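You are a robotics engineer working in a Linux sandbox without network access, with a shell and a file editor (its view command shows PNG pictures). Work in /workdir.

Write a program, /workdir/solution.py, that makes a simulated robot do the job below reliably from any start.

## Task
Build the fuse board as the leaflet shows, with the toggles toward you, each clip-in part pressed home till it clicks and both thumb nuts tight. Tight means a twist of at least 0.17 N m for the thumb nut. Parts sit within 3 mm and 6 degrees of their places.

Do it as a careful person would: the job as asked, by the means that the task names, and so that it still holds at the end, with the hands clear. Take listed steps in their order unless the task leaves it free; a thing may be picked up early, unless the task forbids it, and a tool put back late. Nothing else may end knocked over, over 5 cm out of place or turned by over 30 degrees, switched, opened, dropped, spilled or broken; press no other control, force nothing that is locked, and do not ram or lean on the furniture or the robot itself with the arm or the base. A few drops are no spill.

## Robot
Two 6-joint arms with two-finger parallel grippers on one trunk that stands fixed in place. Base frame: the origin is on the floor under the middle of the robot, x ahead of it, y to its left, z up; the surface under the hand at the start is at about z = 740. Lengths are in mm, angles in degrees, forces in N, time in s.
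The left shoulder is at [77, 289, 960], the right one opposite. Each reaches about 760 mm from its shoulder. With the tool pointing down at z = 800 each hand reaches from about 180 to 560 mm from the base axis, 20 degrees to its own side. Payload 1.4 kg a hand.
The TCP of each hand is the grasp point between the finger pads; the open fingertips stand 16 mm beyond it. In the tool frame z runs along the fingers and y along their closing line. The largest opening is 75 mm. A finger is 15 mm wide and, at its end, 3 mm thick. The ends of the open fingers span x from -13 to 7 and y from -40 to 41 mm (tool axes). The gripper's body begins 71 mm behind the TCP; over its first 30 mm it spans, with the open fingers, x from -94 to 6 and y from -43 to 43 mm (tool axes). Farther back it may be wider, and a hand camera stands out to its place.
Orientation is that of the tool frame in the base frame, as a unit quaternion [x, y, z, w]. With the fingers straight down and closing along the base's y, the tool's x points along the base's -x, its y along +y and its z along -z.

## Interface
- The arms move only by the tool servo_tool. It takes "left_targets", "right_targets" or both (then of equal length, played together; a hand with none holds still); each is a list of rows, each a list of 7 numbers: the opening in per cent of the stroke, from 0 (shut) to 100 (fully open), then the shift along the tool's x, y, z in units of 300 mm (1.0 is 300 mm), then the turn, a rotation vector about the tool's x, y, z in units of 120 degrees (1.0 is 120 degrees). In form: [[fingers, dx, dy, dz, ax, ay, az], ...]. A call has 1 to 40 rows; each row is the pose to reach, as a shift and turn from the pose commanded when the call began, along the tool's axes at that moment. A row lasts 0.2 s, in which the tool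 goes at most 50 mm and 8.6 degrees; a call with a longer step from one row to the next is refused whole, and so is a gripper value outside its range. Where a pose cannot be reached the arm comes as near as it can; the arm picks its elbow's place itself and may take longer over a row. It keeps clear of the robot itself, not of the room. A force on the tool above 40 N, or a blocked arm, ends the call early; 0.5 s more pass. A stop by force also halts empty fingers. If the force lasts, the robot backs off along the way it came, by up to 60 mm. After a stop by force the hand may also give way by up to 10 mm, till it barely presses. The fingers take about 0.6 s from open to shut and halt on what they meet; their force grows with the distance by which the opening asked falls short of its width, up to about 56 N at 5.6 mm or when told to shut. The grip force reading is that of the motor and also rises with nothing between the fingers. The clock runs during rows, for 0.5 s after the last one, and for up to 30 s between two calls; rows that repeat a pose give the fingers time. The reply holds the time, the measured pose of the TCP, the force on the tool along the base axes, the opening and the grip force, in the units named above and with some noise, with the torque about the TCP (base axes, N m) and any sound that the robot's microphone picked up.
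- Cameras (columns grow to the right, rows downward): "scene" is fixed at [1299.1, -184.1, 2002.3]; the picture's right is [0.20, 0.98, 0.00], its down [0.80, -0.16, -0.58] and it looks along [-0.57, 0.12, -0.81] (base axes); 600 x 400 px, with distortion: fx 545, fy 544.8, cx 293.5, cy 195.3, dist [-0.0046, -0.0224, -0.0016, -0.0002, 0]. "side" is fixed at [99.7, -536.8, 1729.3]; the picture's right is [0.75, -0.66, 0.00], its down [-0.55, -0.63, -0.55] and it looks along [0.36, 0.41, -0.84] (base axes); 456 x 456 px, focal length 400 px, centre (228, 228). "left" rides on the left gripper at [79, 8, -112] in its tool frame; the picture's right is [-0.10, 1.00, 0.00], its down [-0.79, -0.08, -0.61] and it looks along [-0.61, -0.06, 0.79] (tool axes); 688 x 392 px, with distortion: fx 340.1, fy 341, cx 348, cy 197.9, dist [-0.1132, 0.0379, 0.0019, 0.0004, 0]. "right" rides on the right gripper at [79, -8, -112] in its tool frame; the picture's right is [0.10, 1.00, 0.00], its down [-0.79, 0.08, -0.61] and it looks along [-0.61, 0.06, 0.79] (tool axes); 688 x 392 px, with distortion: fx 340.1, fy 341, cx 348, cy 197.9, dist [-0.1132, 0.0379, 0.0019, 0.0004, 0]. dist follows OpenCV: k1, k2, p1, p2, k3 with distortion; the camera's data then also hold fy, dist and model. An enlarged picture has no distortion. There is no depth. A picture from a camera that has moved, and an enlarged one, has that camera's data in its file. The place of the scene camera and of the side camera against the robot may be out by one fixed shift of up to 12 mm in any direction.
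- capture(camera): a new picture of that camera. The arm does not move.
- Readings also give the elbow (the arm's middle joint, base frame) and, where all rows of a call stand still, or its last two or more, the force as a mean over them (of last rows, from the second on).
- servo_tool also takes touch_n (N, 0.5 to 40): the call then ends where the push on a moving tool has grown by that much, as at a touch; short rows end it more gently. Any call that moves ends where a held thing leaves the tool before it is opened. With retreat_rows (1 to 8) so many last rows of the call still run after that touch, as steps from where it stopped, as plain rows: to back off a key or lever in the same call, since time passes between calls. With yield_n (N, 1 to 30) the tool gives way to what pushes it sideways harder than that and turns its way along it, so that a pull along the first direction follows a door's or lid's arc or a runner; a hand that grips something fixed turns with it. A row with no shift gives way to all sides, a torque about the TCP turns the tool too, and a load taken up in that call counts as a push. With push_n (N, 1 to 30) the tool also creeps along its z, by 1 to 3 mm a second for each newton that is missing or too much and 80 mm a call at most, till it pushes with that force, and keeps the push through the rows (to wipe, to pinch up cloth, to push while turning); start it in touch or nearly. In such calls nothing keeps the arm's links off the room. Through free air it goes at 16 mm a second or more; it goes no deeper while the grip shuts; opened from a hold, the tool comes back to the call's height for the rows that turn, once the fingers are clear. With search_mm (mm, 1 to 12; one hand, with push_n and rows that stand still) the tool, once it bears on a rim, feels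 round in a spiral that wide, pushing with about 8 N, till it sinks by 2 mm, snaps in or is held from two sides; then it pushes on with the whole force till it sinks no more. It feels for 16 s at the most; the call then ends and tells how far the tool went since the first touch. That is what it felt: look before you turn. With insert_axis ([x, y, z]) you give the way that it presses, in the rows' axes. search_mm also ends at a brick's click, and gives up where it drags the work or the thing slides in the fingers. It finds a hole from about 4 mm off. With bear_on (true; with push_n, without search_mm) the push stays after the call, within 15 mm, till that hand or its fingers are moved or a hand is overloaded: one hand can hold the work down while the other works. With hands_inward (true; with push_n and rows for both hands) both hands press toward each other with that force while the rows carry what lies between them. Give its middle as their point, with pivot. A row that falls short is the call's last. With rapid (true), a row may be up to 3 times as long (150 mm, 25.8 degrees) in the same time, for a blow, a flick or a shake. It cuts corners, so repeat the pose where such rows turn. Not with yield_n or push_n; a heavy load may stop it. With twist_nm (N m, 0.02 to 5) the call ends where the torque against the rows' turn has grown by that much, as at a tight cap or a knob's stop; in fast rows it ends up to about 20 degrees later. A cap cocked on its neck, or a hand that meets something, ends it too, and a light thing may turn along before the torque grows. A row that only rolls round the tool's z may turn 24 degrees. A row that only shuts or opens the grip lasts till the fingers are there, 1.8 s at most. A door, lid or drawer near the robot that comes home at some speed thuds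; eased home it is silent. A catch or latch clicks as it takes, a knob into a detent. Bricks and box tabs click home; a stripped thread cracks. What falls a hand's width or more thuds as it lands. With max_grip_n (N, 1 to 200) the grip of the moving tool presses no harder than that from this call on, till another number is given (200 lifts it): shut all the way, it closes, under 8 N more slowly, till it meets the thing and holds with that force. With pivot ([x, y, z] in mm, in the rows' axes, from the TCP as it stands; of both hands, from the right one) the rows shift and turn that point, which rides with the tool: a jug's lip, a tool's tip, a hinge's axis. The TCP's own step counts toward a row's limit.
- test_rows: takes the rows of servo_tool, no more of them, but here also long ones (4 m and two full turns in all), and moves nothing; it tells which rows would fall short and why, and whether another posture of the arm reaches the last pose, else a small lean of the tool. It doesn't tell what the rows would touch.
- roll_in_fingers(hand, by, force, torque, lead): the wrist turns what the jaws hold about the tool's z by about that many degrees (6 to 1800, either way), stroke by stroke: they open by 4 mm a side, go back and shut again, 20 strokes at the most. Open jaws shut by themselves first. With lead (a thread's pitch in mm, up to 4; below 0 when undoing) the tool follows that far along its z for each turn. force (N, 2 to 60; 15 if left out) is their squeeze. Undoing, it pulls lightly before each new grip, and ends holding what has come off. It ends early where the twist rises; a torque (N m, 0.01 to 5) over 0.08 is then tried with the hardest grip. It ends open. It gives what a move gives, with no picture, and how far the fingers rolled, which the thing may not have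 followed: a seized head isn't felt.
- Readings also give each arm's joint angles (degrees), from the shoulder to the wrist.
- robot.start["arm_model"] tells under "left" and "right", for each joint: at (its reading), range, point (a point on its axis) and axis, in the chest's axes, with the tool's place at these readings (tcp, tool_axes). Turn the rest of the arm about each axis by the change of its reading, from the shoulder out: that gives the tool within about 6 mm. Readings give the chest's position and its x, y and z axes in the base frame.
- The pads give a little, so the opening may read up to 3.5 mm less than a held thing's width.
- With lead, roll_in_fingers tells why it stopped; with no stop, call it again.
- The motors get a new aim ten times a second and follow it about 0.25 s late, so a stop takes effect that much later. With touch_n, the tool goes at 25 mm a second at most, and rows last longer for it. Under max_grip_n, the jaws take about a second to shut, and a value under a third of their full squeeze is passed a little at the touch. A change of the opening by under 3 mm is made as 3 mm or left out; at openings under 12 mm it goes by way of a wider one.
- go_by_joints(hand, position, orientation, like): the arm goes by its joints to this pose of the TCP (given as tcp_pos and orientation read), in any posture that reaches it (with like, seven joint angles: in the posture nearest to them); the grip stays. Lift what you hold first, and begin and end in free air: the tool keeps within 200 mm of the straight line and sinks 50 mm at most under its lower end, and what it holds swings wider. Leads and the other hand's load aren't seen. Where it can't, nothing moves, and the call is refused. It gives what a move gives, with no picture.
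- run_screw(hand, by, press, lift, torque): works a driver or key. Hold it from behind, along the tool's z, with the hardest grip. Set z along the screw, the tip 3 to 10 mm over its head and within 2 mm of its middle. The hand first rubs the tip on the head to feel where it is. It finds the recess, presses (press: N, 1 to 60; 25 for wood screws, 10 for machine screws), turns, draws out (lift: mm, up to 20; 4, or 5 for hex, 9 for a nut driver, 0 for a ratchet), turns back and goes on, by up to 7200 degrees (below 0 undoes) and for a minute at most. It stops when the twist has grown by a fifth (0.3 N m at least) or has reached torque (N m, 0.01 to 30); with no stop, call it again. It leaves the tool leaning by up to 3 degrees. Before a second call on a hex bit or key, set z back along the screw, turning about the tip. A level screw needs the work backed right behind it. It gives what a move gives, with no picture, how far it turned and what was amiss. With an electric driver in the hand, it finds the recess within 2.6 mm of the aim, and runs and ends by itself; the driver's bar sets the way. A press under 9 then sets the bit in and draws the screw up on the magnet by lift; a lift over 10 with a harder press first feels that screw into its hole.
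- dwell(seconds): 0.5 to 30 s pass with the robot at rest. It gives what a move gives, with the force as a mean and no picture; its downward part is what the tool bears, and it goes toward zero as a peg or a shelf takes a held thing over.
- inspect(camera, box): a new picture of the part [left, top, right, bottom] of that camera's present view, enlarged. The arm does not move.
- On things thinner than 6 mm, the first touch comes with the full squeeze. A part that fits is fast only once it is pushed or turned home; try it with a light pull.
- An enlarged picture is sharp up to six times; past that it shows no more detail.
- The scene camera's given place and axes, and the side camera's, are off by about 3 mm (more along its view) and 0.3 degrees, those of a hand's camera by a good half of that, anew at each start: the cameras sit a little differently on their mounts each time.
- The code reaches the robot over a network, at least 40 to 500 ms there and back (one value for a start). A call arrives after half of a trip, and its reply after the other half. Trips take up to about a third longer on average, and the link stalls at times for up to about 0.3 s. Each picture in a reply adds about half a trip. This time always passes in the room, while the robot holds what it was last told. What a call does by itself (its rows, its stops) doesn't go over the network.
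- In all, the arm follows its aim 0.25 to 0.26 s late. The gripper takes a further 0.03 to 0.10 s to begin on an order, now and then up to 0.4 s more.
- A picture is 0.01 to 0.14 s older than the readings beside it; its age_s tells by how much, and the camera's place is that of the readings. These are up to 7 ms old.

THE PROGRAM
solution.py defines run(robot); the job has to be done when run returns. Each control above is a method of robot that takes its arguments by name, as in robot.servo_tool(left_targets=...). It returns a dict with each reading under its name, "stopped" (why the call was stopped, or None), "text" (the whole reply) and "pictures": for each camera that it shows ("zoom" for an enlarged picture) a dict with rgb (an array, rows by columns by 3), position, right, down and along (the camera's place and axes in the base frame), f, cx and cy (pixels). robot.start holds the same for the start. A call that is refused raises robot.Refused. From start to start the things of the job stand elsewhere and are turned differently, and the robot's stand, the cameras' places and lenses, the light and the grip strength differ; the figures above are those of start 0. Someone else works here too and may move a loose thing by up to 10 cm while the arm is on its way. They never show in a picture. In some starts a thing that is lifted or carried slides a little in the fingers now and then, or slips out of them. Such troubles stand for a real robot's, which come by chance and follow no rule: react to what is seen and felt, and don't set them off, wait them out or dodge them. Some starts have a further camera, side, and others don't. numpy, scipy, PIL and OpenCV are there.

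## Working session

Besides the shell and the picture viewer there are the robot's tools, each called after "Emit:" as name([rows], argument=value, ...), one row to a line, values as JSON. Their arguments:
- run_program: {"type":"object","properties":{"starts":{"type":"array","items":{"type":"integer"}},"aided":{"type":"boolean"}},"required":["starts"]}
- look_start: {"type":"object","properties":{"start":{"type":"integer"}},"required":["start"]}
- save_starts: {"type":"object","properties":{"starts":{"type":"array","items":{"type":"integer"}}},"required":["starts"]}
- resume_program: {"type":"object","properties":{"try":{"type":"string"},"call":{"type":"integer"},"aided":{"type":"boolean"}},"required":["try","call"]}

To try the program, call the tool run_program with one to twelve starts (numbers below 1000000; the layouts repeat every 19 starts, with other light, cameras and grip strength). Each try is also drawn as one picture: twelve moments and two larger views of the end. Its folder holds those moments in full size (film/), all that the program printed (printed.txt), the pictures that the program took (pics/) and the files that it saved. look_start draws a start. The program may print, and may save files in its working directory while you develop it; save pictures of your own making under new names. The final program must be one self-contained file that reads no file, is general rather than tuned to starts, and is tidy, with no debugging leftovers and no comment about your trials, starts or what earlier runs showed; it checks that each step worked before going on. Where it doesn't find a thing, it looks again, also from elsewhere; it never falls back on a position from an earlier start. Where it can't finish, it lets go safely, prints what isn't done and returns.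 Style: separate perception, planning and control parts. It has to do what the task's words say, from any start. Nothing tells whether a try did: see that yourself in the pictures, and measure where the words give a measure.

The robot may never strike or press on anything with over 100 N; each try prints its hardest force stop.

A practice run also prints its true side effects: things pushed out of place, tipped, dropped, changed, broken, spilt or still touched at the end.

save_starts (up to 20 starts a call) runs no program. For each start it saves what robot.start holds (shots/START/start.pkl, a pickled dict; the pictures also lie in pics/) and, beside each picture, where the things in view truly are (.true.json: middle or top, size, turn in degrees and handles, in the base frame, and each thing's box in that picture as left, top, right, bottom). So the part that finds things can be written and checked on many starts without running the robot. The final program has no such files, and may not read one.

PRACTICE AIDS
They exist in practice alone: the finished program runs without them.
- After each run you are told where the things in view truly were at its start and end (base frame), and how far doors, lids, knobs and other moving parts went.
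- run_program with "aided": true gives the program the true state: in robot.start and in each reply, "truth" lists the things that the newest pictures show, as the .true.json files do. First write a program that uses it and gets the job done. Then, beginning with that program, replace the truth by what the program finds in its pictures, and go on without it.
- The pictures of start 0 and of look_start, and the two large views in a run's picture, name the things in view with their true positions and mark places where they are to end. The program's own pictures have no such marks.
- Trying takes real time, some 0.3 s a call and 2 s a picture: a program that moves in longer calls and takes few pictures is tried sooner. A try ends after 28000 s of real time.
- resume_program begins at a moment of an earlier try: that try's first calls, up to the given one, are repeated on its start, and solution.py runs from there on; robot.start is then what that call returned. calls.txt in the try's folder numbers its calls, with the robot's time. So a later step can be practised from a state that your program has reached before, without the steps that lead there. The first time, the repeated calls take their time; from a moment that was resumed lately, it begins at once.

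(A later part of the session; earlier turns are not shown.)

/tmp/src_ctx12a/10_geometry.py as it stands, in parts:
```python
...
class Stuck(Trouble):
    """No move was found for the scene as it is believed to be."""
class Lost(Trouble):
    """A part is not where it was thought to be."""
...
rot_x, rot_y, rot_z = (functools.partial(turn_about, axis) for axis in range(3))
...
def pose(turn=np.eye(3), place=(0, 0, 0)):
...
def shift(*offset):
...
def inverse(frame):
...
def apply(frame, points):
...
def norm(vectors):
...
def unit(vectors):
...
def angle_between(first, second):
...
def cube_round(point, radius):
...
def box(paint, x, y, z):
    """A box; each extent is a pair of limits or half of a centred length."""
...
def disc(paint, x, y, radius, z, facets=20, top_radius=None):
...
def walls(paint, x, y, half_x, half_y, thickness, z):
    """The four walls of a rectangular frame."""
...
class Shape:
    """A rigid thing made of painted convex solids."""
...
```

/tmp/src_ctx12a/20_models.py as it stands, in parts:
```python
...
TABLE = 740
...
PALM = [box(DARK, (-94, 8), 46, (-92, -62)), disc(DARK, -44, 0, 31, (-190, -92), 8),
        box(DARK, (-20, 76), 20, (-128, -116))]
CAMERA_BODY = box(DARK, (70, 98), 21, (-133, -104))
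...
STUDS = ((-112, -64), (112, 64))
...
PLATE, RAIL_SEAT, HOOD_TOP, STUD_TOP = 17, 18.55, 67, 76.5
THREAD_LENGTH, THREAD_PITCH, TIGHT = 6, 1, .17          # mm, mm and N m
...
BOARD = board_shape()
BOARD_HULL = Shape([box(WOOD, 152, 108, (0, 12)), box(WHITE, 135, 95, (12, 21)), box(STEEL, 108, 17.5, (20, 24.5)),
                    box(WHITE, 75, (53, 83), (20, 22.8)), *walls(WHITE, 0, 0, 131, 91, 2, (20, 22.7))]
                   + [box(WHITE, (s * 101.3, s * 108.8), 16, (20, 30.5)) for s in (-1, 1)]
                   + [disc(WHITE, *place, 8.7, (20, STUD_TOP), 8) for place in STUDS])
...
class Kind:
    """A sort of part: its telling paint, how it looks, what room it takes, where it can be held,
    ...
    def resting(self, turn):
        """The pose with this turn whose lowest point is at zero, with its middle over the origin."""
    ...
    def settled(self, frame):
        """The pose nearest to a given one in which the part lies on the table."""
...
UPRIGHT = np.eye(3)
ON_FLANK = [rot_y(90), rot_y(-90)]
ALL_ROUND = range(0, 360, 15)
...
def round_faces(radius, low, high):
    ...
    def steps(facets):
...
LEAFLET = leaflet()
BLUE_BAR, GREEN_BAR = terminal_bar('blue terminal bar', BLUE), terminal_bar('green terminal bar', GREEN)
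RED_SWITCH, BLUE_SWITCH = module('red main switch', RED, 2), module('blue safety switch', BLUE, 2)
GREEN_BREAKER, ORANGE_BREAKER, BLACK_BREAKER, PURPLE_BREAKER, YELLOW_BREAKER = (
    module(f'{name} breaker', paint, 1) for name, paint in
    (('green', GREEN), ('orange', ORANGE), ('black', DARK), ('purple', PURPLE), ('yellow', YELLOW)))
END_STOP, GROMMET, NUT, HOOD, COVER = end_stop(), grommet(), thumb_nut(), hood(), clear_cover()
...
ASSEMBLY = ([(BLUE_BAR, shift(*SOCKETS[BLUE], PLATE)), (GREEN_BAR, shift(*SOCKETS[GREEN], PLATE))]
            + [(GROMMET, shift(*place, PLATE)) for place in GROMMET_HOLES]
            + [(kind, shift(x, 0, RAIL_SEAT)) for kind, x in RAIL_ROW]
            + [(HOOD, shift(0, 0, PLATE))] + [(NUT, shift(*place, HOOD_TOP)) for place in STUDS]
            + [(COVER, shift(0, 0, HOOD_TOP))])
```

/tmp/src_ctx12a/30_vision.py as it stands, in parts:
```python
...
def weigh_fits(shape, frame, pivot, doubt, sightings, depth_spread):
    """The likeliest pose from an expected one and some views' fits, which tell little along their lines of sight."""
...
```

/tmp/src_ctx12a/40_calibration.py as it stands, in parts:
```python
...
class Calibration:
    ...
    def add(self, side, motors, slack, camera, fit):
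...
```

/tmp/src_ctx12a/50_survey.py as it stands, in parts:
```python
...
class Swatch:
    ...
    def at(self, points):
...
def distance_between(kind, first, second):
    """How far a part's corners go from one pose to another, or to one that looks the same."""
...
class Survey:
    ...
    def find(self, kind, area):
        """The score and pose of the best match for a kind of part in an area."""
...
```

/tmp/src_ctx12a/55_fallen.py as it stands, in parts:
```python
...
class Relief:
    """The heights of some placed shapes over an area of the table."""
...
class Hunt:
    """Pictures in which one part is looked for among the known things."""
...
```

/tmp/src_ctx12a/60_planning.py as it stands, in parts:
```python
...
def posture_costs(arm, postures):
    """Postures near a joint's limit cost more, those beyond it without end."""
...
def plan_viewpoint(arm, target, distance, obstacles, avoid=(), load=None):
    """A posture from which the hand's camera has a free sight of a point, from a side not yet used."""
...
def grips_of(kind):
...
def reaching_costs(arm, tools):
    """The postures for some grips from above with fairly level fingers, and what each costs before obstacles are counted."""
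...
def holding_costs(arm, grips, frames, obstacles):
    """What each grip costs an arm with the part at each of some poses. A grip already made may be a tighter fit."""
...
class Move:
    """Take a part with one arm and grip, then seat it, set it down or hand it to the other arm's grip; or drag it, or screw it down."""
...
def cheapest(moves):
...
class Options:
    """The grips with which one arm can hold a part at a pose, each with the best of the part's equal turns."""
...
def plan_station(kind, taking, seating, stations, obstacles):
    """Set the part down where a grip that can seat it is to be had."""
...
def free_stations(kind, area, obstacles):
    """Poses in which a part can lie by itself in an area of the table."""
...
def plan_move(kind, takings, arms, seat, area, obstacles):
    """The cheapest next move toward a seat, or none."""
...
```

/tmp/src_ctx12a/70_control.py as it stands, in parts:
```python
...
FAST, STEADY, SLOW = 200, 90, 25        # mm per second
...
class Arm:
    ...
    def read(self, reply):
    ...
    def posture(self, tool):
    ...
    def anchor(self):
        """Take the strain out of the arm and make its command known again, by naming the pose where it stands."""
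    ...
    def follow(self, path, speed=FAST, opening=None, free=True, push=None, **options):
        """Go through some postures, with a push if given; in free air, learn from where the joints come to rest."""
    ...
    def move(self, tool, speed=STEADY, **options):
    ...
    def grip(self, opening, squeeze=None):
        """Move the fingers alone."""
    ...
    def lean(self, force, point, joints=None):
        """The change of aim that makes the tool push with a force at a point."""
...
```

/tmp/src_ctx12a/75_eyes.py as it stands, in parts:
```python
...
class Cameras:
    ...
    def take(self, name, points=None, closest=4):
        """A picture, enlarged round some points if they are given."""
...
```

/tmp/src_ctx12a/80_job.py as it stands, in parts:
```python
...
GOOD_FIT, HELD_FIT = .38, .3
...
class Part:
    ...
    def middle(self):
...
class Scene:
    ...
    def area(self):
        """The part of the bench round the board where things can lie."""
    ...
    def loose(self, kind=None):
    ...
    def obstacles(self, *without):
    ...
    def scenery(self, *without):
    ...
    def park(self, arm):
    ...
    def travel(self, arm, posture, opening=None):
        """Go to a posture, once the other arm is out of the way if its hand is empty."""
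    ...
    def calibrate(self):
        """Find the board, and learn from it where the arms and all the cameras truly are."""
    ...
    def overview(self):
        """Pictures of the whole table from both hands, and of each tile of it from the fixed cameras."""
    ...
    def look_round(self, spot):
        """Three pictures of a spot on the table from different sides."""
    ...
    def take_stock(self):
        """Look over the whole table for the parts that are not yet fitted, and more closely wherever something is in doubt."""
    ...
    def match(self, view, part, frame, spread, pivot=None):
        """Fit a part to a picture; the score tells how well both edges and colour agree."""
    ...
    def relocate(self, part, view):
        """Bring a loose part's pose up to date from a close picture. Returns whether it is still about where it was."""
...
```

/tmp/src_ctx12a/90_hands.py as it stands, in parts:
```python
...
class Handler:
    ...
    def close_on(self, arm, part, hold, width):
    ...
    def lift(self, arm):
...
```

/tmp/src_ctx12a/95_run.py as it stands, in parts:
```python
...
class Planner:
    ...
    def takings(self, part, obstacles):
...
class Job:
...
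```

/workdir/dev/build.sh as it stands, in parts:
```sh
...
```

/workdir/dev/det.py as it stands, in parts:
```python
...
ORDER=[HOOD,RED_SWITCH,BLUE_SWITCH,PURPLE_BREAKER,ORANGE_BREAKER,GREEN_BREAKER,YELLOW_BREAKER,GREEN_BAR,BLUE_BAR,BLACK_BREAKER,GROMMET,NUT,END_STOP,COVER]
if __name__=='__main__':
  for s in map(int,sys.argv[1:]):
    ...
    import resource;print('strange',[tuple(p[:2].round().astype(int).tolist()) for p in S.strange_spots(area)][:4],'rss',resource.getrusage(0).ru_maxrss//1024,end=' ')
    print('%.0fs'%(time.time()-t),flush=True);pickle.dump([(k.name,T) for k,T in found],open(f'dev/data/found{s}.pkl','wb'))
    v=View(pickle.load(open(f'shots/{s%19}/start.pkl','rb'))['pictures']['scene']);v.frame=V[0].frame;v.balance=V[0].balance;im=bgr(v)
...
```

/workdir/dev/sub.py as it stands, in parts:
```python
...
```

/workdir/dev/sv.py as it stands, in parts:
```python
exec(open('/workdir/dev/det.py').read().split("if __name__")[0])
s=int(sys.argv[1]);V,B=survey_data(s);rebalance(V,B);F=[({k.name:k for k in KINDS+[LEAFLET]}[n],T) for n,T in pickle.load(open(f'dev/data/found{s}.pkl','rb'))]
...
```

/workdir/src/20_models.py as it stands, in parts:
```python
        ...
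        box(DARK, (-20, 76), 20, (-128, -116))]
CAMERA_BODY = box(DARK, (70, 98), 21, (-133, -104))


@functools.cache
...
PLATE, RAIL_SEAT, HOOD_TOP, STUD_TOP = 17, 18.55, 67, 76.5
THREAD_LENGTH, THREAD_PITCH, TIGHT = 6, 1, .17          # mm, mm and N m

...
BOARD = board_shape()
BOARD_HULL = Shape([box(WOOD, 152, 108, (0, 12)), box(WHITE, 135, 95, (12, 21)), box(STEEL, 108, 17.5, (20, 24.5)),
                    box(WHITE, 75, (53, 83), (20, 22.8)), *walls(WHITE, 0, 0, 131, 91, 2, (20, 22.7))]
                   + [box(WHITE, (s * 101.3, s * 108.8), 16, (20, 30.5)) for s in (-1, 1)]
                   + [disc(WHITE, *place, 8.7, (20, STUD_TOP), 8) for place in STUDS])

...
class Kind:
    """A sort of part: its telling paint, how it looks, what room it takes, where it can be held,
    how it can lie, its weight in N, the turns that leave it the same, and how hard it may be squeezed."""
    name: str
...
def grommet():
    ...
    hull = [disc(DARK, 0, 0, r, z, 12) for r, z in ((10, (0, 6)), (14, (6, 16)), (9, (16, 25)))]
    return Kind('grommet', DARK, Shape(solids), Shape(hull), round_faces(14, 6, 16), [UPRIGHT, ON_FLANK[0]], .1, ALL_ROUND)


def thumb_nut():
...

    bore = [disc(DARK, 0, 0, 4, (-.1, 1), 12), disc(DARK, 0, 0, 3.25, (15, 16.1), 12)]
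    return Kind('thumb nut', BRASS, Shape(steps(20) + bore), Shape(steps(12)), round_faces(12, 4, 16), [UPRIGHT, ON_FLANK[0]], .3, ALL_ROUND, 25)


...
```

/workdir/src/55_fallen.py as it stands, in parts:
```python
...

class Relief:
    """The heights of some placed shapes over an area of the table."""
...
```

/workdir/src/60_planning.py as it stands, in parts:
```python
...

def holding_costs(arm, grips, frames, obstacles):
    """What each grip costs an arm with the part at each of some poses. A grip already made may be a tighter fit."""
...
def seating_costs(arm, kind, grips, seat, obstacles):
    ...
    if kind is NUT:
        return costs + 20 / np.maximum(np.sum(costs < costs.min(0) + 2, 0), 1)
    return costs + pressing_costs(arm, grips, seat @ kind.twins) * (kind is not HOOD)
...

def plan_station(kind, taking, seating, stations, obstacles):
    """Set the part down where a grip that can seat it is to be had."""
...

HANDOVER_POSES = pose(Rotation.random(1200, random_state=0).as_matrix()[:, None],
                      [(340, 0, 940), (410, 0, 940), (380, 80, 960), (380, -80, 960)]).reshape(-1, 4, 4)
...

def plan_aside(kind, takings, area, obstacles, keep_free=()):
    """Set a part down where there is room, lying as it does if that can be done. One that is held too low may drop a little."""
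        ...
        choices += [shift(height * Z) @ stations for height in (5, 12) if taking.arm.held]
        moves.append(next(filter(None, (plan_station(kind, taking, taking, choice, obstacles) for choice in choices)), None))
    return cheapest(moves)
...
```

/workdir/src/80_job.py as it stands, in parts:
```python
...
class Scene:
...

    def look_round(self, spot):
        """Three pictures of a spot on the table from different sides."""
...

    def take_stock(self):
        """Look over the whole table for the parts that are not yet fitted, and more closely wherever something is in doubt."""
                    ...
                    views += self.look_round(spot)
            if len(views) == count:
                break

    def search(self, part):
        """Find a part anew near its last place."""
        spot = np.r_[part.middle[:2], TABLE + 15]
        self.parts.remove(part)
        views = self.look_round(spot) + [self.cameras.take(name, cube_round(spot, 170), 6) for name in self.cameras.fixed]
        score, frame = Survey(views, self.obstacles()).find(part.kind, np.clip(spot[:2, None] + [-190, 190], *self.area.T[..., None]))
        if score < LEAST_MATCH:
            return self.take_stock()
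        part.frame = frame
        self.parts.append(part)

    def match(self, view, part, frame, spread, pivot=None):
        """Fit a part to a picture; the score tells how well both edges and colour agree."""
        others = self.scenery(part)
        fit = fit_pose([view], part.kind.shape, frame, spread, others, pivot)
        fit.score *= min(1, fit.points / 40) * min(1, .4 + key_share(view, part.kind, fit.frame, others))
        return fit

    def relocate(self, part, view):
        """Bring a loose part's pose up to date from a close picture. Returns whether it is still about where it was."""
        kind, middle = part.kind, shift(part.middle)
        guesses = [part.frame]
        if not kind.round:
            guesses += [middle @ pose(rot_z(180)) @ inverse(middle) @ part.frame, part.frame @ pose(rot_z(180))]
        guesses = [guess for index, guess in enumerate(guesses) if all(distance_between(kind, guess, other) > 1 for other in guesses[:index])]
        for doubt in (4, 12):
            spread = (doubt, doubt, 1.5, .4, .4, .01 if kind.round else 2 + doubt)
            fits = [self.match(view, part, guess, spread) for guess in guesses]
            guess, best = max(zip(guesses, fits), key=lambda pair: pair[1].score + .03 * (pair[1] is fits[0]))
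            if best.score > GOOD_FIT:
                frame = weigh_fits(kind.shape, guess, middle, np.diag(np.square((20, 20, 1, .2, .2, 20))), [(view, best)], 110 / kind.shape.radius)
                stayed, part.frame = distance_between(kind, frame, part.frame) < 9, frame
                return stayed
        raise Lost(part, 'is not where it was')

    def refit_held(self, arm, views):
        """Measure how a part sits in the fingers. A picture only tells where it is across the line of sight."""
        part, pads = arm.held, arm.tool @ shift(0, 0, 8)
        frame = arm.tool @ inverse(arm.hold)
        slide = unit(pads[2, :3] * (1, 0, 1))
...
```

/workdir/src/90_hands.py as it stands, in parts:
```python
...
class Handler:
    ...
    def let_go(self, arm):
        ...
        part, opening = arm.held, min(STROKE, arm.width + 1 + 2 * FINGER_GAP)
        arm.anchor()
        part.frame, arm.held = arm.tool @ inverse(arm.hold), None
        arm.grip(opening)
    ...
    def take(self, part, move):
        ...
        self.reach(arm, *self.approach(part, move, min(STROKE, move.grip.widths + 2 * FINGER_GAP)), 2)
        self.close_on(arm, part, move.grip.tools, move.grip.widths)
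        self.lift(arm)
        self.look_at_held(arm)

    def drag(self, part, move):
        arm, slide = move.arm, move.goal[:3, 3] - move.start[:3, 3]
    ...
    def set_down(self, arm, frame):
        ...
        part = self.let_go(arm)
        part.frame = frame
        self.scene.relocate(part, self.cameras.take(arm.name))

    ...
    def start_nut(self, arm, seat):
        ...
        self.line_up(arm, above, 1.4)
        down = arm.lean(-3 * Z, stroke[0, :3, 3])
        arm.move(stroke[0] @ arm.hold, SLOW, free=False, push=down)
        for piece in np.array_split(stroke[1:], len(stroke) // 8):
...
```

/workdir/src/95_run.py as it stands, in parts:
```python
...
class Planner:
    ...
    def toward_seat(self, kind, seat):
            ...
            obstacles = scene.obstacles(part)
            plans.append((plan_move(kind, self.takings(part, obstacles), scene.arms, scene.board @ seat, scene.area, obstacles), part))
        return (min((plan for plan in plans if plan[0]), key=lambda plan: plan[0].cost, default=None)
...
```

```bash
cd /workdir; cat > dev/hunt2.py <<'E'
src=open('/workdir/dev/det.py').read().split("if __name__")[0];exec(src)
KN={k.name:k for k in ORDER+[LEAFLET]}
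for s in map(int,sys.argv[1:]):
    V,B=survey_data(s);rebalance(V,B);F=[(KN[n],T) for n,T in pickle.load(open(f'dev/data/found{s}.pkl','rb'))];area=B[:2,3:]+[[-300,400],[-600,600]]
    out=[];done=set()
    for i,(k,T) in enumerate(F):
        if k is LEAFLET or k in done or k in (BLUE_SWITCH,ORANGE_BREAKER,PURPLE_BREAKER,GREEN_BAR,YELLOW_BREAKER,GREEN_BREAKER): continue
        done.add(k);t=time.time();known=[(BOARD,B)]+[(kk.shape,TT) for j,(kk,TT) in enumerate(F) if j!=i]
        sc,G=Hunt(k,V,known,area).find();t=time.time()-t
        fp=Hunt(k,V,known+[(k.shape,T)],area).find()[0] if k in (NUT,GROMMET,COVER,END_STOP) else -1
        out.append('%s %.2f(%s) %.0fs%s'%(k.name[:2]+k.name.split()[-1][:2],sc,'-' if G is None else '%.0f'%distance_between(k,T,G),t,' fp%.2f'%fp if fp>=0 else ''))
    print(s,' | '.join(out),flush=True)
E
(timeout 570 python3 dev/hunt2.py 0 3 5 > /tmp/h1 2>&1 &) ; timeout 570 python3 dev/hunt2.py 7 10 14 > /tmp/h2 2>&1; sleep 3; cat /tmp/h1 /tmp/h2
```

```text
0 hoho 0.60(2) 19s | clco 0.39(3) 20s fp0.39 | resw 0.46(1) 5s | blbr 0.48(0) 14s | blba 0.40(0) 8s | enst 0.57(1) 15s fp0.00 | grgr 0.66(1) 5s fp0.00 | thnu 0.48(1) 4s fp0.01
3 hoho 0.67(1) 18s | clco 0.41(4) 18s fp0.27 | resw 0.55(1) 8s | blbr 0.51(1) 16s | blba 0.41(3) 7s | enst 0.65(4) 7s fp0.11 | grgr 0.76(1) 5s fp0.00 | thnu 0.70(3) 3s fp0.04
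5 hoho 0.69(1) 14s | clco 0.31(3) 5s fp0.41 | resw 0.53(1) 11s | blbr 0.47(0) 11s | blba 0.53(0) 7s | enst 0.63(0) 5s fp0.00 | grgr 0.73(32) 6s fp0.09 | thnu 0.46(5) 3s fp0.06
7 hoho 0.57(3) 20s | clco 0.58(4) 16s fp0.35 | resw 0.53(0) 11s | blbr 0.46(1) 16s | blba 0.55(31) 8s | enst 0.45(1) 7s fp0.04 | grgr 0.62(1) 7s fp0.19 | thnu 0.60(3) 8s fp0.28
10 hoho 0.43(7) 18s | clco 0.41(2) 20s fp0.30 | resw 0.57(0) 13s | blbr 0.48(0) 16s | blba 0.43(2) 10s | enst 0.50(3) 13s fp0.20 | grgr 0.68(1) 4s fp0.01 | thnu 0.53(6) 3s fp0.18
14 hoho 0.71(1) 19s | clco 0.44(1) 13s fp0.05 | resw 0.55(1) 7s | blbr 0.42(1) 13s | blba 0.32(3) 8s | enst 0.58(1) 6s fp0.34 | grgr 0.38(2) 3s fp0.33 | thnu 0.68(4) 3s fp0.00
```

```bash
cd /workdir; cat > /tmp/e.py <<'E'
exec(open('dev/sub.py').read())
between('80',"    def look_round(self, spot):","    def take_stock",'''    def look_round(self, spot, earlier=()):
        """Three pictures of whatever lies at a spot, from sides that differ from each other and from those of earlier ones."""
        arm, views = self.arms[int(spot[1] < 0)], []
        fixed = [(BOARD_HULL, self.board)] + [(part.kind.hull, part.frame) for part in self.parts if part.seated]
        target = np.r_[spot[:2], Relief(fixed, spot[:2, None] + [-9, 9], 3).at(spot) + 15]
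        for _ in range(3):
            eyes = [view.frame[:3, 3] for view in (*earlier, *views)]
            self.travel(arm, plan_viewpoint(arm, target, 270, self.obstacles(), eyes))
            views.append(self.cameras.take(arm.name))
        return views

''')
between('80',"            if len(views) == count:","    def match(",'''            if len(views) == count:
                break
        for kind, _, _ in found:
            wanted.remove(kind)
        for kind in wanted:
            self.hunt(Part(kind, None), views, self.area)

    def hunt(self, part, views, area, seen_closely=None):
        """Look for a missing part in some pictures, and again from near the best match unless that is sure. Returns whether it is found."""
        score, part.frame = Hunt(part.kind, views, self.scenery(), area).find()
        if score > LEAST_FIND / 2 and (score < SURE_FIND or seen_closely is None or norm((part.middle - seen_closely)[:2]) > 100):
            score, part.frame = Hunt(part.kind, views + self.look_round(part.middle, views), self.scenery(), area).find()
        if score > LEAST_FIND:
            self.parts.append(part)
        return score > LEAST_FIND

    def search(self, part):
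        """Find a part anew: round its last place, or else anywhere on the table."""
        spot = np.r_[part.middle[:2], TABLE + 15]
        self.parts = [other for other in self.parts if other is not part]
        views = self.look_round(spot) + [self.cameras.take(name, cube_round(spot, 280), 6) for name in self.cameras.fixed]
        near = np.clip(spot[:2, None] + [-330, 330], *self.area.T[..., None])
        if not self.hunt(part, views, near, spot) and not self.hunt(part, self.overview(), self.area):
            raise Stuck(f'the {part.kind.name} is nowhere to be seen')

''')
sub('80',"score, part.frame = Hunt(part.kind, views, self.scenery(), area).find()\n        if score > LEAST_FIND / 2 and (score < SURE_FIND or seen_closely is None or norm((part.middle - seen_closely)[:2]) > 100):\n            score, part.frame = Hunt(part.kind, views + self.look_round(part.middle, views), self.scenery(), area).find()\n        if score > LEAST_FIND:\n",
"score, frame = Hunt(part.kind, views, self.scenery(), area).find()\n        if score > LEAST_FIND / 2:\n            spot = apply(frame, part.kind.shape.middle)\n            if score < SURE_FIND or seen_closely is None or norm((spot - seen_closely)[:2]) > 100:\n                score, frame = Hunt(part.kind, views + self.look_round(spot, views), self.scenery(), area).find()\n        if score > LEAST_FIND:\n            part.frame = frame\n")
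sub('55',"class Relief:","LEAST_FIND, SURE_FIND = .22, .4\n\n\nclass Relief:")
sub('20',"""BOARD_HULL = Shape([box(WOOD, 152, 108, (0, 12)), box(WHITE, 135, 95, (12, 21)), box(STEEL, 108, 17.5, (20, 24.5)),
                    box(WHITE, 75, (53, 83), (20, 22.8)), *walls(WHITE, 0, 0, 131, 91, 2, (20, 22.7))]
                   + [box(WHITE, (s * 101.3, s * 108.8), 16, (20, 30.5)) for s in (-1, 1)]
                   + [disc(WHITE, *place, 8.7, (20, STUD_TOP), 8) for place in STUDS])""",
"""BOARD_HULL = Shape([box(WOOD, 152, 108, (0, 12)), box(WHITE, 135, 95, (12, 18)), box(STEEL, 108, 17.5, (PLATE, 24.5)),
                    box(WHITE, 75, (53, 83), (PLATE, 22.8)), box(WHITE, (-95, 99), (-90, -56), (PLATE, 21)),
                    *walls(WHITE, 0, 0, 131, 91, 2, (PLATE, 22.7))]
                   + [box(WHITE, (s * 101.3, s * 108.8), 16, (PLATE, 30.5)) for s in (-1, 1)]
                   + [disc(WHITE, *place, 8.7, (PLATE, STUD_TOP), 8) for place in STUDS])""")
sub('20',"round_faces(14, 6, 16), [UPRIGHT, ON_FLANK[0]], .1","round_faces(14, 6, 16), rot_y([0, -10, 10, -20, 20, 90, 99]), .1")
sub('20',"    return Kind('thumb nut', BRASS, Shape(steps(20) + bore), Shape(steps(12)), round_faces(12, 4, 16), [UPRIGHT, ON_FLANK[0]], .3, ALL_ROUND, 25)",
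"    rests = rot_y([0, -10, 10, -18, 18, 90, 99, 108])\n    return Kind('thumb nut', BRASS, Shape(steps(20) + bore), Shape(steps(12)), round_faces(12, 4, 16), rests, .3, ALL_ROUND, 25)")
sub('20',"    how it can lie, its weight in N,","    how it may be put down, its weight in N,")
between('60',"def plan_station(","HANDOVER_POSES",'''def plan_station(kind, taking, onward, stations, obstacles):
    """Set the part down where one of the onward grips, if any are given, is to be had. It had best be let go as it will lie."""
    lying = np.array([kind.settled(station) for station in stations]).reshape(-1, 4, 4)
    legs = [(taking, stations), (onward, lying) if onward else (taking, stations)]
    extras = (angle_between(stations[:, 2, :3], lying[:, 2, :3]) / 13) ** 2 + 1 + 3 * kind.round * (1 - lying[:, 2, 2])
    bound = extras.copy()
    for leg, frames in legs:
        some = leg.grips[np.argsort(leg.grips.costs)[::len(leg.grips.costs) // 150 + 1]]
        bound += (reaching_costs(leg.arm, frames[:, None] @ some.tools)[1] + some.costs).min(1, initial=np.inf)
    moves = []
    for index in np.argsort(bound)[:min(24, np.isfinite(bound).sum())]:
        down, up = (holding_costs(leg.arm, leg.grips, frames[index, None], obstacles)[0] for leg, frames in legs)
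        best = down.argmin()
        if np.isfinite(down[best] + up.min()):
            moves.append(Move(down[best] + up.min() + extras[index], 'set down', taking.arm, taking.grips[best], taking.frames[best], stations[index]))
        if len(moves) == 4:
            break
    return cheapest(moves)


''')
sub('60',"plan_station(kind, taking, taking, choice, obstacles)","plan_station(kind, taking, None, choice, obstacles)")
sub('60',"def plan_aside(",'''def plan_righting(kind, takings, area, obstacles):
    """Lay a part that is upside down on its side, where a grip is to be had that can stand it up."""
    stations, grips, moves = free_stations(kind, area, obstacles), grips_of(kind), []
    upright = stations[:, 2, 2] > .9
    for taking in (taking for taking in takings if taking.frames[0, 2, 2] < -.3 and upright.any()):
        some = np.random.default_rng(0).choice(stations[upright], 60)
        onward = Options(taking.arm, grips, some, holding_costs(taking.arm, grips, some, obstacles))
        moves.append(plan_station(kind, taking, onward, stations[~upright], obstacles))
    return cheapest(moves)


def plan_aside(''')
sub('95',"            plans.append((plan_move(kind, self.takings(part, obstacles), scene.arms, scene.board @ seat, scene.area, obstacles), part))",
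"            takings = self.takings(part, obstacles)\n            plans.append((plan_move(kind, takings, scene.arms, scene.board @ seat, scene.area, obstacles)\n                          or plan_righting(kind, takings, scene.area, obstacles), part))")
sub('90',"        part.frame = frame\n        self.scene.relocate(part, self.cameras.take(arm.name))","        part.frame = part.kind.settled(frame)\n        self.scene.relocate(part, self.cameras.take(arm.name))")
E
python3 /tmp/e.py; cat /tmp/p.py; cat dev/off.py; sed -n '/^def angle_between/,/^$/p' src/10*; sed -n '/^def reaching_costs/,/^$/p' src/60*
```

```text
exec(open('/workdir/dev/off.py').read())
import time
for path,kind,poses in (('runs/057_start193/ck1126.pkl',NUT,(180,90)),('runs/057_start194/ck288.pkl',GROMMET,(136,92))):
  for tilt in poses:
    for xy,yaw in (((300,0),0),((350,-300),70),((520,300),200)):
        scene=ck(path);P=Planner(scene);scene.parts=[p for p in scene.parts if p.seated or (p.kind is not kind and norm(p.middle[:2]-xy)>150)]
        part=Part(kind,pose(rot_z(yaw),(*xy,TABLE))@kind.resting(rot_y(tilt)));scene.parts.append(part)
        seat=[s for k,s in ASSEMBLY if k is kind][-1];out=[]
        for k in range(4):
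            t=time.time();m,_=P.toward_seat(kind,seat)
            if not m: out.append('NONE');break
            T=m.goal@m.grip.tools;T0=m.start@m.grip.tools
            out.append('%s %s %.1f tilt%.0f lean %.0f/%.0f %.0fs'%(m.arm.name,m.action,m.cost,np.degrees(np.arccos(m.goal[2,2])),np.degrees(np.arccos(-T0[2,2]))*np.sign(-T0[2,0]),np.degrees(np.arccos(-T[2,2]))*np.sign(-T[2,0]),time.time()-t))
            if m.action=='seat': break
            part.frame=m.goal
        print(kind.name,tilt,xy,out)
exec(open('/workdir/dev/tools.py').read())
import base64,zlib
_cwd=os.getcwd();os.makedirs('/tmp/off',exist_ok=True);os.chdir('/tmp/off');exec(open('/workdir/dev/hooks.py').read());os.chdir(_cwd)
def ck(path):
    return restore(None,base64.b85encode(zlib.compress(open(path,'rb').read())),0)
def angle_between(first, second):
    return np.degrees(np.arccos(np.clip(unit(first) @ unit(second), -1, 1)))

def reaching_costs(arm, tools):
    """The postures for some grips from above with fairly level fingers, and what each costs before obstacles are counted."""
    level = (np.abs(tools[..., 2, 1]) < .42) & (tools[..., 2, 2] < -.25)
    postures = np.full(level.shape + (6,), np.nan)
    postures[level] = arm.model.solve(tools[level])
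    lowest = (tools[..., 2, :3] @ hand_shape(STROKE).corners[-8:].T).min(-1) + tools[..., 2, 3]
    costs = posture_costs(arm, postures) + 1.5 * (1 + tools[..., 2, 2]) + 30 * tools[..., 2, 1] ** 2 + (postures[..., 4] / 90 - 1) ** 2
    return postures, np.where(level & (lowest > TABLE + 8) & np.isfinite(costs), costs, np.inf)
```

```bash
cd /workdir; cat > /tmp/e.py <<'E'
exec(open('dev/sub.py').read())
sub('10',"np.clip(unit(first) @ unit(second), -1, 1)","np.clip(np.sum(unit(first) * unit(second), -1), -1, 1)")
between('80',"    def relocate(","    def refit_held",'''    def relocate(self, part, view):
        """Bring a loose part's pose up to date from a close picture. Returns whether it is still about where it was."""
        kind, middle, guesses = part.kind, shift(part.middle), [part.frame]
        if not kind.round:
            guesses += [middle @ pose(rot_z(180)) @ inverse(middle) @ part.frame, part.frame @ pose(rot_z(180))]
        if kind is NUT:
            guesses += [part.frame @ shift(kind.shape.middle) @ pose(rot_x(180)) @ shift(-kind.shape.middle)]
        guesses = [guess for index, guess in enumerate(guesses) if all(distance_between(kind, guess, other) > 1 for other in guesses[:index])]
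        for doubt in (4, 12):
            spread = (doubt, doubt, 1.5, .4, .4, .01 if kind.round and abs(part.frame[2, 2]) > .98 else 2 + doubt)
            fits = [self.match(view, part, guess, spread) for guess in guesses]
            guess, best = max(zip(guesses, fits), key=lambda pair: pair[1].score + .1 * (pair[1] is fits[0]))
            if best.score > GOOD_FIT:
                near, far = (weigh_fits(kind.shape, guess, middle, np.diag(np.square((leeway, leeway, 1, .2, .2, 20))), [(view, best)],
                                        110 / kind.shape.radius) for leeway in (3, 20))
                stayed = distance_between(kind, near, part.frame) < 9
                part.frame = near if stayed else far
                return stayed
        raise Lost(part, 'is not where it was')

''')
sub('90',"""        self.close_on(arm, part, move.grip.tools, move.grip.widths)
        self.lift(arm)""","""        try:
            self.close_on(arm, part, move.grip.tools, move.grip.widths)
        except Trouble:
            raise Lost(part, 'was not between the fingers') from None
        self.lift(arm)""")
between('90',"        down = arm.lean(-3 * Z, stroke[0, :3, 3])\n","        arm.anchor()\n        if not caught",'''        arm.move(shift(-Z) @ stroke[0] @ arm.hold, SLOW, free=False)
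        for piece in [stroke[:1], *np.array_split(stroke[1:], len(stroke) // 8)]:
            down = arm.lean(-3 * Z, stroke[0, :3, 3], arm.posture(piece[-1] @ arm.hold))
            arm.follow([arm.posture(frame @ arm.hold) for frame in piece], STEADY, free=False, push=down)
        arm.move(stroke[-1] @ arm.hold, SLOW, free=False, push=-2 * down)
        caught = (arm.tool @ inverse(arm.hold))[2, 3] < stroke[-1, 2, 3] + 6.5
''')
sub('20',"THREAD_LENGTH, THREAD_PITCH, TIGHT = 6, 1, .17 ","THREAD_LENGTH, THREAD_PITCH, TIGHT = 6.5, 1, .17")
E
python3 /tmp/e.py; dev/build.sh; sed -i 's/part.frame=m.goal/part.frame=kind.settled(m.goal)/; s#        scene=ck(path);#        scene=ck(path);[setattr(a,"held",None) for a in scene.arms];#' /tmp/p.py; time python3 /tmp/p.py; cat dev/hooks.py dev/full.py dev/exp12.py dev/tail.py
```

```text
2834 solution.py
thumb nut 180 (300, 0) ['right set down 17.1 tilt99 lean 45/-36 8s', 'right seat 10.4 tilt0 lean -16/75 4s']
thumb nut 180 (350, -300) ['right set down 17.2 tilt99 lean 45/-36 5s', 'right seat 10.4 tilt0 lean -16/75 5s']
thumb nut 180 (520, 300) ['left set down 17.3 tilt99 lean -30/51 4s', 'right seat 10.4 tilt0 lean -16/75 4s']
thumb nut 90 (300, 0) ['right seat 8.4 tilt0 lean -15/75 5s']
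thumb nut 90 (350, -300) ['right seat 8.3 tilt0 lean -22/68 4s']
thumb nut 90 (520, 300) ['left set down 17.7 tilt99 lean 38/46 4s', 'right seat 10.4 tilt0 lean -16/75 5s']
grommet 136 (300, 0) ['right set down 8.0 tilt90 lean -9/38 15s', 'right set down 7.9 tilt10 lean -31/50 3s', 'right seat 4.1 tilt0 lean -8/-8 2s']
grommet 136 (350, -300) ['right set down 7.9 tilt90 lean -24/23 10s', 'right set down 8.4 tilt10 lean -31/50 7s', 'right seat 4.1 tilt0 lean -8/-8 3s']
grommet 136 (520, 300) ['left set down 7.6 tilt90 lean 31/-15 8s', 'left set down 9.2 tilt10 lean -31/50 4s', 'right seat 5.0 tilt0 lean 37/38 3s']
grommet 92 (300, 0) ['right set down 6.1 tilt90 lean -2/0 8s', 'right set down 6.7 tilt90 lean 6/-0 10s', 'right set down 6.7 tilt90 lean -6/-0 9s', 'right set down 6.7 tilt90 lean -6/-0 9s']
grommet 92 (350, -300) ['right set down 9.4 tilt10 lean -32/50 5s', 'right seat 4.1 tilt0 lean -8/-8 3s']
grommet 92 (520, 300) ['left set down 8.5 tilt10 lean 47/-35 5s', 'right seat 5.0 tilt0 lean 38/38 3s']


# ---------------- development hooks ----------------
import pickle,time,sys,traceback,re
np.set_printoptions(precision=1,suppress=True,linewidth=220)
_DBG=open('dbg.txt','w',buffering=1)
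def dbg(*a): print(*a,file=_DBG)
LOG=[];STATE={'n':0,'calls':0,'truth':{}}
def dump(view):
    return dict(png=cv2.imencode('.png',view.raw)[1],f=view.f,centre=view.centre,valid=cv2.imencode('.png',view.valid)[1],frame=view.frame,balance=view.balance.copy(),size=view.size,margin=view.margin,
                blockers=[([(s.paint,s.corners) for s in sh.solids],fr) for sh,fr in view.blockers],name=view.camera)
def overlay(view,things,tag,others=()):
    im=np.clip(view.raw[...,::-1]*view.balance[::-1]*115,0,255).astype('u1')
    for (shape,frame),col in zip(things,[(0,0,255),(0,255,0),(255,0,255)]*9):
        try: o=Outline(view,shape,frame,others)
        except Exception: continue
        for p in o.pixels: cv2.circle(im,tuple(np.round(p*16).astype(int)),10,col,-1,cv2.LINE_AA,4)
    STATE['n']+=1;cv2.putText(im,tag,(4,im.shape[0]-6),0,.5,(0,255,255),1);cv2.imwrite('v%03d.jpg'%STATE['n'],im);return 'v%03d'%STATE['n']
def wrap(cls,name,after=None,before=None):
    old=getattr(cls,name) if not isinstance(cls,dict) else cls[name]
    def new(*a,**k):
        pre=before(*a,**k) if before else None
        r=old(*a,**k)
        if after: after(r,pre,*a,**k)
        return r
    if isinstance(cls,dict): cls[name]=new
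    else: setattr(cls,name,new)
def save(): pickle.dump(LOG,open('log.pkl','wb'))
class Counting:
    def __init__(s,robot): s.robot=robot;s.start=robot.start;s.Refused=robot.Refused
    def __getattr__(s,n):
        f=getattr(s.robot,n)
        def g(**k):
            STATE['calls']+=1;r=f(**k)
            extra=[l for l in r.get('text','').split('\n') if not re.match(r'(time_s|stops so far|left_|right_|chest|left joints allow|right joints allow)',l) and l.strip()]
            if n not in('capture','inspect') and extra: dbg('      said[%d]'%STATE['calls'],' | '.join(extra)[:300])
            if r.get('truth'): STATE['last']=[t for t in r['truth'] if isinstance(t,dict)]
            return r
        return g
KN={k.name:k for k,_ in ASSEMBLY}
def checkpoint(scene):
    st=dict(cal=(scene.calibration.first_board,scene.calibration.values,scene.calibration.sightings),leaflet=scene.leaflet,corr=scene.cameras.corrections,bal=scene.cameras.balances,
            wide={n:dump(v) for n,v in scene.cameras.wide.items()},parts=[(p.kind.name,{k:v for k,v in vars(p).items() if k!='kind'}) for p in scene.parts],
            arms=[({k:v for k,v in vars(a).items() if k not in('robot','calibration','friction','held','reply','keep_out')},vars(a.friction),a.held and scene.parts.index(a.held)) for a in scene.arms])
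    pickle.dump(st,open('ck%d.pkl'%STATE['calls'],'wb'));dbg('CHECKPOINT',STATE['calls'],'t',max(a.reply['time_s'] for a in scene.arms))
def undump(d):
    v=View.__new__(View);v.raw=cv2.imdecode(d['png'],1);v.valid=cv2.imdecode(d['valid'],0);v.slopes={}
    for k in ('f','centre','frame','balance','size','margin'): setattr(v,k,d[k])
    v.camera=v.name=d['name'];v.blockers=[(Shape([Solid(p,*np.split(c,2)) for p,c in sh]),fr) for sh,fr in d['blockers']];return v
def restore(robot,blob,calls):
    import base64,zlib
    st=pickle.loads(zlib.decompress(base64.b85decode(blob)));scene=Scene.__new__(Scene);C=scene.calibration=Calibration(st['cal'][0]);C.values,C.sightings=st['cal'][1:];C.refit()
    scene.leaflet=st['leaflet'];scene.parts=[Part(KN[n],**d) for n,d in st['parts']];scene.arms=[]
    for d,fr,h in st['arms']:
        a=Arm.__new__(Arm);a.push=np.zeros(6);a.failures=[];a.mishaps=0;vars(a).update(d);a.robot=robot;a.calibration=C;a.friction=Friction();a.clicks=0;'widening' in fr and vars(a.friction).update(fr);a.held=None if h is None else scene.parts[h];a.reply={'time_s':0};scene.arms.append(a)
    for a,o in zip(scene.arms,scene.arms[::-1]): a.keep_out=boxed(o.model.body(o.home,STROKE),30)
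    c=scene.cameras=Cameras.__new__(Cameras);c.robot=robot;c.arms={a.name:a for a in scene.arms};c.wide={n:undump(d) for n,d in st['wide'].items()};c.fixed=[n for n in c.wide if n not in c.arms];c.corrections=st['corr'];c.balances=st['bal']
    STATE['calls']=calls;return scene
def r2(a): return np.round(a,2).tolist()
VERB=1
def _fol(r,pre,self,path,speed=FAST,*a,**k):
    if VERB>1: dbg('      follow',self.name[0],speed,'miss',r2(self.joints-path[-1]),self.tool[:3,3]-self.model.tool(path[-1])[:3,3])
wrap(Arm,'follow',_fol)
wrap(Arm,'settle',lambda r,pre,self,tool,*a,**k: dbg('    settle',(STATE['calls']-pre)//2,untwist(inverse(tool)@self.tool)),lambda *a,**k:STATE['calls'])
wrap(Arm,'grip',lambda r,pre,self,*a,**k: a[0]!=39 and dbg('    grip',self.name,a,self.width,self.reply[self.name+'_gripper_force']))
wrap(Handler,'reach',lambda r,pre,arm,hover,goal,*a: dbg('    reach',untwist(inverse(goal)@arm.tool),'q',arm.joints.round()));Handler.reach=staticmethod(Handler.reach)
def _m(r,pre,self,view,part,frame,spread,pivot=None):
    P=pivot if pivot is not None else shift(part.middle)
    v=overlay(view,[(part.kind.shape,r.frame)],part.kind.name,self.scenery(part))
    dbg('      match',view.camera,'%.2f n%d'%(r.score,r.points),untwist(inverse(P)@r.frame@inverse(frame)@P),v)
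wrap(Scene,'match',_m)
def true_middle(part):
    c=[t for t in STATE.get('last',[]) if part.kind.name.split()[-1] in t['name'] and part.kind.name.split()[0] in t['name']]
    if c:
        t=min(c,key=lambda t:norm(t['centre']-part.middle));return 'TRUE-est %s tilt %s yaw %s'%(t['centre']-part.middle,t.get('tilt'),t.get('yaw'))
wrap(Scene,'refit_held',lambda r,pre,self,arm,views: dbg('    refit',untwist(inverse(arm.hold)@pre),true_middle(arm.held)),lambda self,arm,views:arm.hold)
wrap(Scene,'register',lambda r,pre,self,arm: dbg('    register',untwist(inverse(arm.tool)@arm.model.base@inverse(pre)@arm.tool),overlay(r,[(BOARD,self.board)],'board',self.scenery()[1:])),lambda self,arm:arm.model.base)
wrap(Scene,'overview',lambda r,pre,self: STATE.__setitem__('views',r))
def _ts(r,pre,self,*a,**k):
    pickle.dump([('survey',dump(v)) for v in STATE['views']]+[('board',self.board,self.calibration.values)],open('survey%d.pkl'%STATE['calls'],'wb'))
    dbg('stock',[(p.kind.name[:2]+p.kind.name.split()[-1][:2],*p.middle[:2].round().astype(int).tolist()) for p in self.parts if not p.seated])
wrap(Scene,'take_stock',_ts)
FR=open('fric.txt','w',buffering=1)
def _fl(self,path,speed=FAST,opening=None,free=True,push=None,**k): return self.aims_along(path,speed)[1]*free
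wrap(Arm,'follow',lambda r,pre,self,path,speed=FAST,*a,**k: pre.any() and print(self.side,speed,[k for k,_ in ASSEMBLY].index(self.held.kind) if self.held else -1,*r2(self.joints),*pre,*r2(self.aim-self.motors),*r2(self.joints-path[-1]),*r2(self.burden(self.joints)/(self.held.kind.weight if self.held else 1)),file=FR),_fl)
def _pl(self,m,p):
    pre=STATE.get('cpu',0);STATE['cpu']=time.process_time()
    if m: dbg('MOVE',p.kind.name,m.arm.name,m.action,'%.1f'%m.cost,'at',p.middle[:2].round(),'grip',m.grip.tools[:3,3],m.grip.tools[:3,2],m.grip.tools[:3,0],m.grip.widths,'goal',m.goal[:3,3],'%.0fs'%(time.process_time()-pre))
wrap(Job,'carry_out',None,_pl)
wrap(Scene,'search',lambda r,pre,self,part: dbg('    search',part.kind.name,pre.round(),'->',part.middle.round(),part.frame[2,:3].round(1),true_middle(part)),lambda self,part:part.middle)
wrap(Job,'recover',lambda r,pre,self,t: checkpoint(self.scene),lambda self,t: dbg('TROUBLE',t,[(f.name,f.lineno) for f in traceback.extract_tb(t.__traceback__)][1:] if VERB>1 else [f.name for f in traceback.extract_tb(t.__traceback__) if f.name!='new'][1:]))
wrap(Job,'install',None,lambda self,kind,seat:(checkpoint(self.scene),dbg('STEP',[i for i,(k,s) in enumerate(ASSEMBLY) if s is seat][0],kind.name)))
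def off(arm):
    A=STATE['seat'];return untwist(inverse(pose(A[0],A[1][:3,3]))@arm.tool@inverse(arm.hold)@inverse(A[1])@pose(A[0],A[1][:3,3]))
def _en(self,arm,seat): STATE['seat']=(self.scene.board[:3,:3],self.scene.board@seat);checkpoint(self.scene)
wrap(Handler,'enter',lambda r,pre,self,arm,seat: STATE.pop('seat') and None,_en)
wrap(Arm,'move',lambda r,pre,self,*a,**k: 'seat' in STATE and self.held and dbg('    at',off(self),self.reply[self.name+'_ft_force'],self.joints.round() if not 'push' in k else ''))
wrap(Handler,'look_at_held',lambda r,pre,self,arm,*a: 'seat' in STATE and dbg('    measured',off(arm)))
wrap(Arm,'anchor',None,lambda self: dbg('    anchor',self.reply.get(self.name+'_ft_force'),'clicks',self.clicks))
def _sn(self,arm,seat): STATE['seat']=(self.scene.board[:3,:3],self.scene.board@seat);checkpoint(self.scene)
wrap(Handler,'start_nut',lambda r,pre,self,arm,stroke: STATE.pop('seat') and None,_sn)
wrap(Handler,'tighten',lambda r,pre,self,arm,tools: dbg('    tighten',r))
wrap(Handler,'take_again',lambda r,pre,arm,tools,tol: dbg('    again',len(tools)*5,*pre,arm.tool[:3,3]-tools[0][:3,3]),lambda arm,tools,tol: (arm.torque,arm.width,arm.reply[arm.name+'_ft_force']));Handler.take_again=staticmethod(Handler.take_again)
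def _so(r,pre,self,part,move):
    arm=move.arm;seat=inverse(self.scene.board)@move.goal
    v=self.cameras.take(arm.name);fit=fit_pose([v],NUT.shape,self.scene.board@seat,(.5,.5,3,.1,.1,.1),self.scene.scenery(pre));dbg('    nut seen',(inverse(self.scene.board@seat)@fit.frame)[:3,3],fit.score,overlay(v,[(NUT.shape,fit.frame)],'n'))
wrap(Handler,'screw_down',_so,lambda self,part,move:part)
_whole=run
def run(robot): _whole(Counting(robot))
def run(robot):
    robot=Counting(robot)
    if 'BLOB' in globals(): scene=restore(robot,BLOB,CALLS)
    else: scene=Scene(robot);scene.calibrate();scene.take_stock();checkpoint(scene)
    job=Job(scene)
    if -1 in STEPS: job.fetch_early()
    for i,(kind,seat) in enumerate(ASSEMBLY):
        if i in STEPS: job.install(kind,seat)
    checkpoint(scene)
    for arm in scene.arms: scene.park(arm)
_run=run
def run(robot):
    try: _run(robot)
    except Exception: dbg('FAILED',traceback.format_exc()[-500:])
    import resource;dbg('END rss',resource.getrusage(0).ru_maxrss//1024,'cpu %.0f'%time.process_time())
real	2m43.060s
user	3m49.669s
sys	0m2.267s
```

```bash
cd /workdir; cat > /tmp/e.py <<'E'
exec(open('dev/sub.py').read())
between('60',"    lowest = (tools[..., 2, :3] @ hand_shape","def holding_costs",'''    room = (tools[..., 2, :3] @ HAND_EDGES.T).min(-1) + tools[..., 2, 3] - TABLE - 6
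    costs = posture_costs(arm, postures) + 1.5 * (1 + tools[..., 2, 2]) + 30 * tools[..., 2, 1] ** 2 + (postures[..., 4] / 90 - 1) ** 2
    return postures, np.where(level & (room > 0) & np.isfinite(costs), costs + 2 * np.clip(1 - room / 15, 0, 1) ** 2, np.inf)


''')
sub('20',"CAMERA_BODY = box(DARK, (70, 98), 21, (-133, -104))\n","CAMERA_BODY = box(DARK, (70, 98), 21, (-133, -104))\nHAND_EDGES = np.vstack([PALM[0].corners, CAMERA_BODY.corners])\n")
sub('60',"        return costs + 20 / np.maximum(np.sum(costs < costs.min(0) + 2, 0), 1)","        turns = np.sum(costs < costs.min(0) + 2, 0)\n        return costs + np.where(turns > 3, 20 / np.maximum(turns, 1), np.inf)")
E
python3 /tmp/e.py; dev/build.sh; time python3 /tmp/p.py; grep -n "FINGER_SECTIONS =" -A2 src/20*
```

```text
2836 solution.py
thumb nut 180 (300, 0) ['right set down 17.7 tilt99 lean 45/-36 6s', 'right seat 10.9 tilt0 lean -16/75 3s']
thumb nut 180 (350, -300) ['right set down 17.8 tilt99 lean 45/-36 4s', 'right seat 10.9 tilt0 lean -16/75 3s']
thumb nut 180 (520, 300) ['left set down 18.9 tilt99 lean -38/44 3s', 'right seat 10.9 tilt0 lean -16/75 3s']
thumb nut 90 (300, 0) ['right seat 8.9 tilt0 lean -15/75 4s']
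thumb nut 90 (350, -300) ['right seat 8.3 tilt0 lean -22/68 3s']
thumb nut 90 (520, 300) ['left set down 18.3 tilt99 lean 38/46 2s', 'right seat 10.9 tilt0 lean -16/75 3s']
grommet 136 (300, 0) ['right set down 8.0 tilt90 lean -9/38 11s', 'right set down 8.5 tilt10 lean -31/50 4s', 'right seat 4.1 tilt0 lean -8/-8 2s']
grommet 136 (350, -300) ['right set down 7.9 tilt90 lean -24/23 8s', 'right set down 8.6 tilt10 lean -31/50 3s', 'right seat 4.1 tilt0 lean -8/-8 3s']
grommet 136 (520, 300) ['left set down 7.6 tilt90 lean 31/-15 6s', 'left set down 9.7 tilt10 lean -31/50 4s', 'right seat 5.0 tilt0 lean 37/38 2s']
grommet 92 (300, 0) ['right set down 6.1 tilt90 lean -2/0 5s', 'right set down 9.6 tilt20 lean -23/48 4s', 'right seat 4.1 tilt0 lean -8/-8 2s']
grommet 92 (350, -300) ['right set down 9.2 tilt20 lean -24/48 4s', 'right seat 4.1 tilt0 lean -8/-8 3s']
grommet 92 (520, 300) ['left set down 8.5 tilt10 lean 47/-35 3s', 'right seat 5.0 tilt0 lean 38/38 2s']
16:FINGER_SECTIONS = ((16, -6.5, 3), (0, -20, 5.5), (-20, -37, 10), (-40, -57, 18), (-54, -94, 24), (-62, -94, 25))
17-CAMERA_MOUNTS = {side: pose(rot_z(-174.4 * side) @ rot_y(37.71) @ rot_z(-90), (79, 7.85 * side, -111.93)) for side in (1, -1)}
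18-
real	1m45.910s
user	2m36.777s
sys	0m1.418s
```

```bash
cd /workdir; cat > /tmp/e.py <<'E'
exec(open('dev/sub.py').read())
sub('60',"        turns = np.sum(costs < costs.min(0) + 2, 0)\n        return costs + np.where(turns > 3, 20 / np.maximum(turns, 1), np.inf)",
"        return costs + np.where(grips.tools[:, 2, 2] < -.57, 20 / np.maximum(np.sum(costs < costs.min(0) + 2, 0), 1), np.inf)")
E
python3 /tmp/e.py
cat > dev/exp18.py <<'E'
def run(robot):
    robot=Counting(robot);scene=Scene(robot);scene.calibrate();scene.take_stock();checkpoint(scene);job=Job(scene);P=job.planner
    def turn(part,angles):
        kind=part.kind;old=kind.rests;kind.rests=[kind.resting(rot_y(a)) for a in angles];obs=scene.obstacles(part)
        st=free_stations(kind,scene.area,obs);kind.rests=old
        m=cheapest(plan_station(kind,t,None,st,obs) for t in P.takings(part,obs))
        job.attempt(m,part)
    def best(kind): return min(scene.loose(kind),key=lambda p:min([o.grips.costs.min() for o in P.takings(p,scene.obstacles(p))],default=99))
    nut=best(NUT);g=best(GROMMET)
    for part,stages,done in ((nut,((75,82,90),(165,172,180)),lambda p:p.frame[2,2]<-.9),(g,((75,82,90),(136,)),lambda p:p.frame[2,2]<-.5)):
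        try: job.pursue(lambda:not scene.holder and done(part),lambda:turn(part,stages[int(part.frame[2,2]<.3)]),3)
        except Trouble as e: dbg('NOFLIP',e)
        dbg('FLIPPED',part.kind.name,part.frame[2,:3],true_middle(part))
    if nut.frame[2,2]<-.9: nut.frame=nut.frame@shift(0,0,8)@pose(rot_x(180))@shift(0,0,-8)
    for p in scene.loose(GROMMET): p.seated=p is not g
    for i in (2,15,16,17): job.install(*ASSEMBLY[i])
    for arm in scene.arms: scene.park(arm)
E
echo "VERB=0" > dev/blob.py; dev/build.sh dev/hooks.py dev/exp18.py dev/blob.py dev/tail.py; cat dev/sum.sh dev/at.sh
```

```text
2965 solution.py
#!/bin/bash
# sum.sh RUN : per start, only the troubles with the move before each
for d in /workdir/runs/$1_*; do echo "== $(basename $d) $(grep -h '^END' $d/dbg.txt) side=$(ls $d/pics | grep -c side)"; python3 - $d/dbg.txt ${2:-14} <<'P'
import sys,re
out=[];move=ck=None;L=open(sys.argv[1]).read().split('\n')
for i,l in enumerate(L):
    if l.startswith('CHECK'): ck=l.split()[1]
    if l.startswith('MOVE'): move=re.sub(r' grip.*goal',' ->',l)[5:].rsplit(' ',1)[0];move=re.sub(r' +',' ',move)
    if l.startswith('TROUBLE'):
        t=l[8:].split(" ['");out.append('  ck%s %s | %s @%s'%(ck,move,t[0][:90],'>'.join(re.findall(r"\w+",t[-1])[1:4])))
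    if l.startswith('FAILED'): out.append('  FAILED ck%s '%ck+[x for x in L[i:] if x and not x.startswith('END')][-1][-150:])
n=int(sys.argv[2]);print('\n'.join(out if len(out)<=n else out[:n-3]+['  ... %d more'%(len(out)-n)]+out[-3:]))
P
done
#!/bin/bash
# at.sh RUN_start PATTERN [before] [after] [max] : log round a trouble, with picture numbers
grep -h -B${3:-6} -A${4:-1} -m${5:-9} "$2" /workdir/runs/$1/dbg.txt | grep -v "anchor\|settle\|CHECK" | sed "s/ \['step.*//;s/  */ /g" | cut -c1-${W:-170}
```

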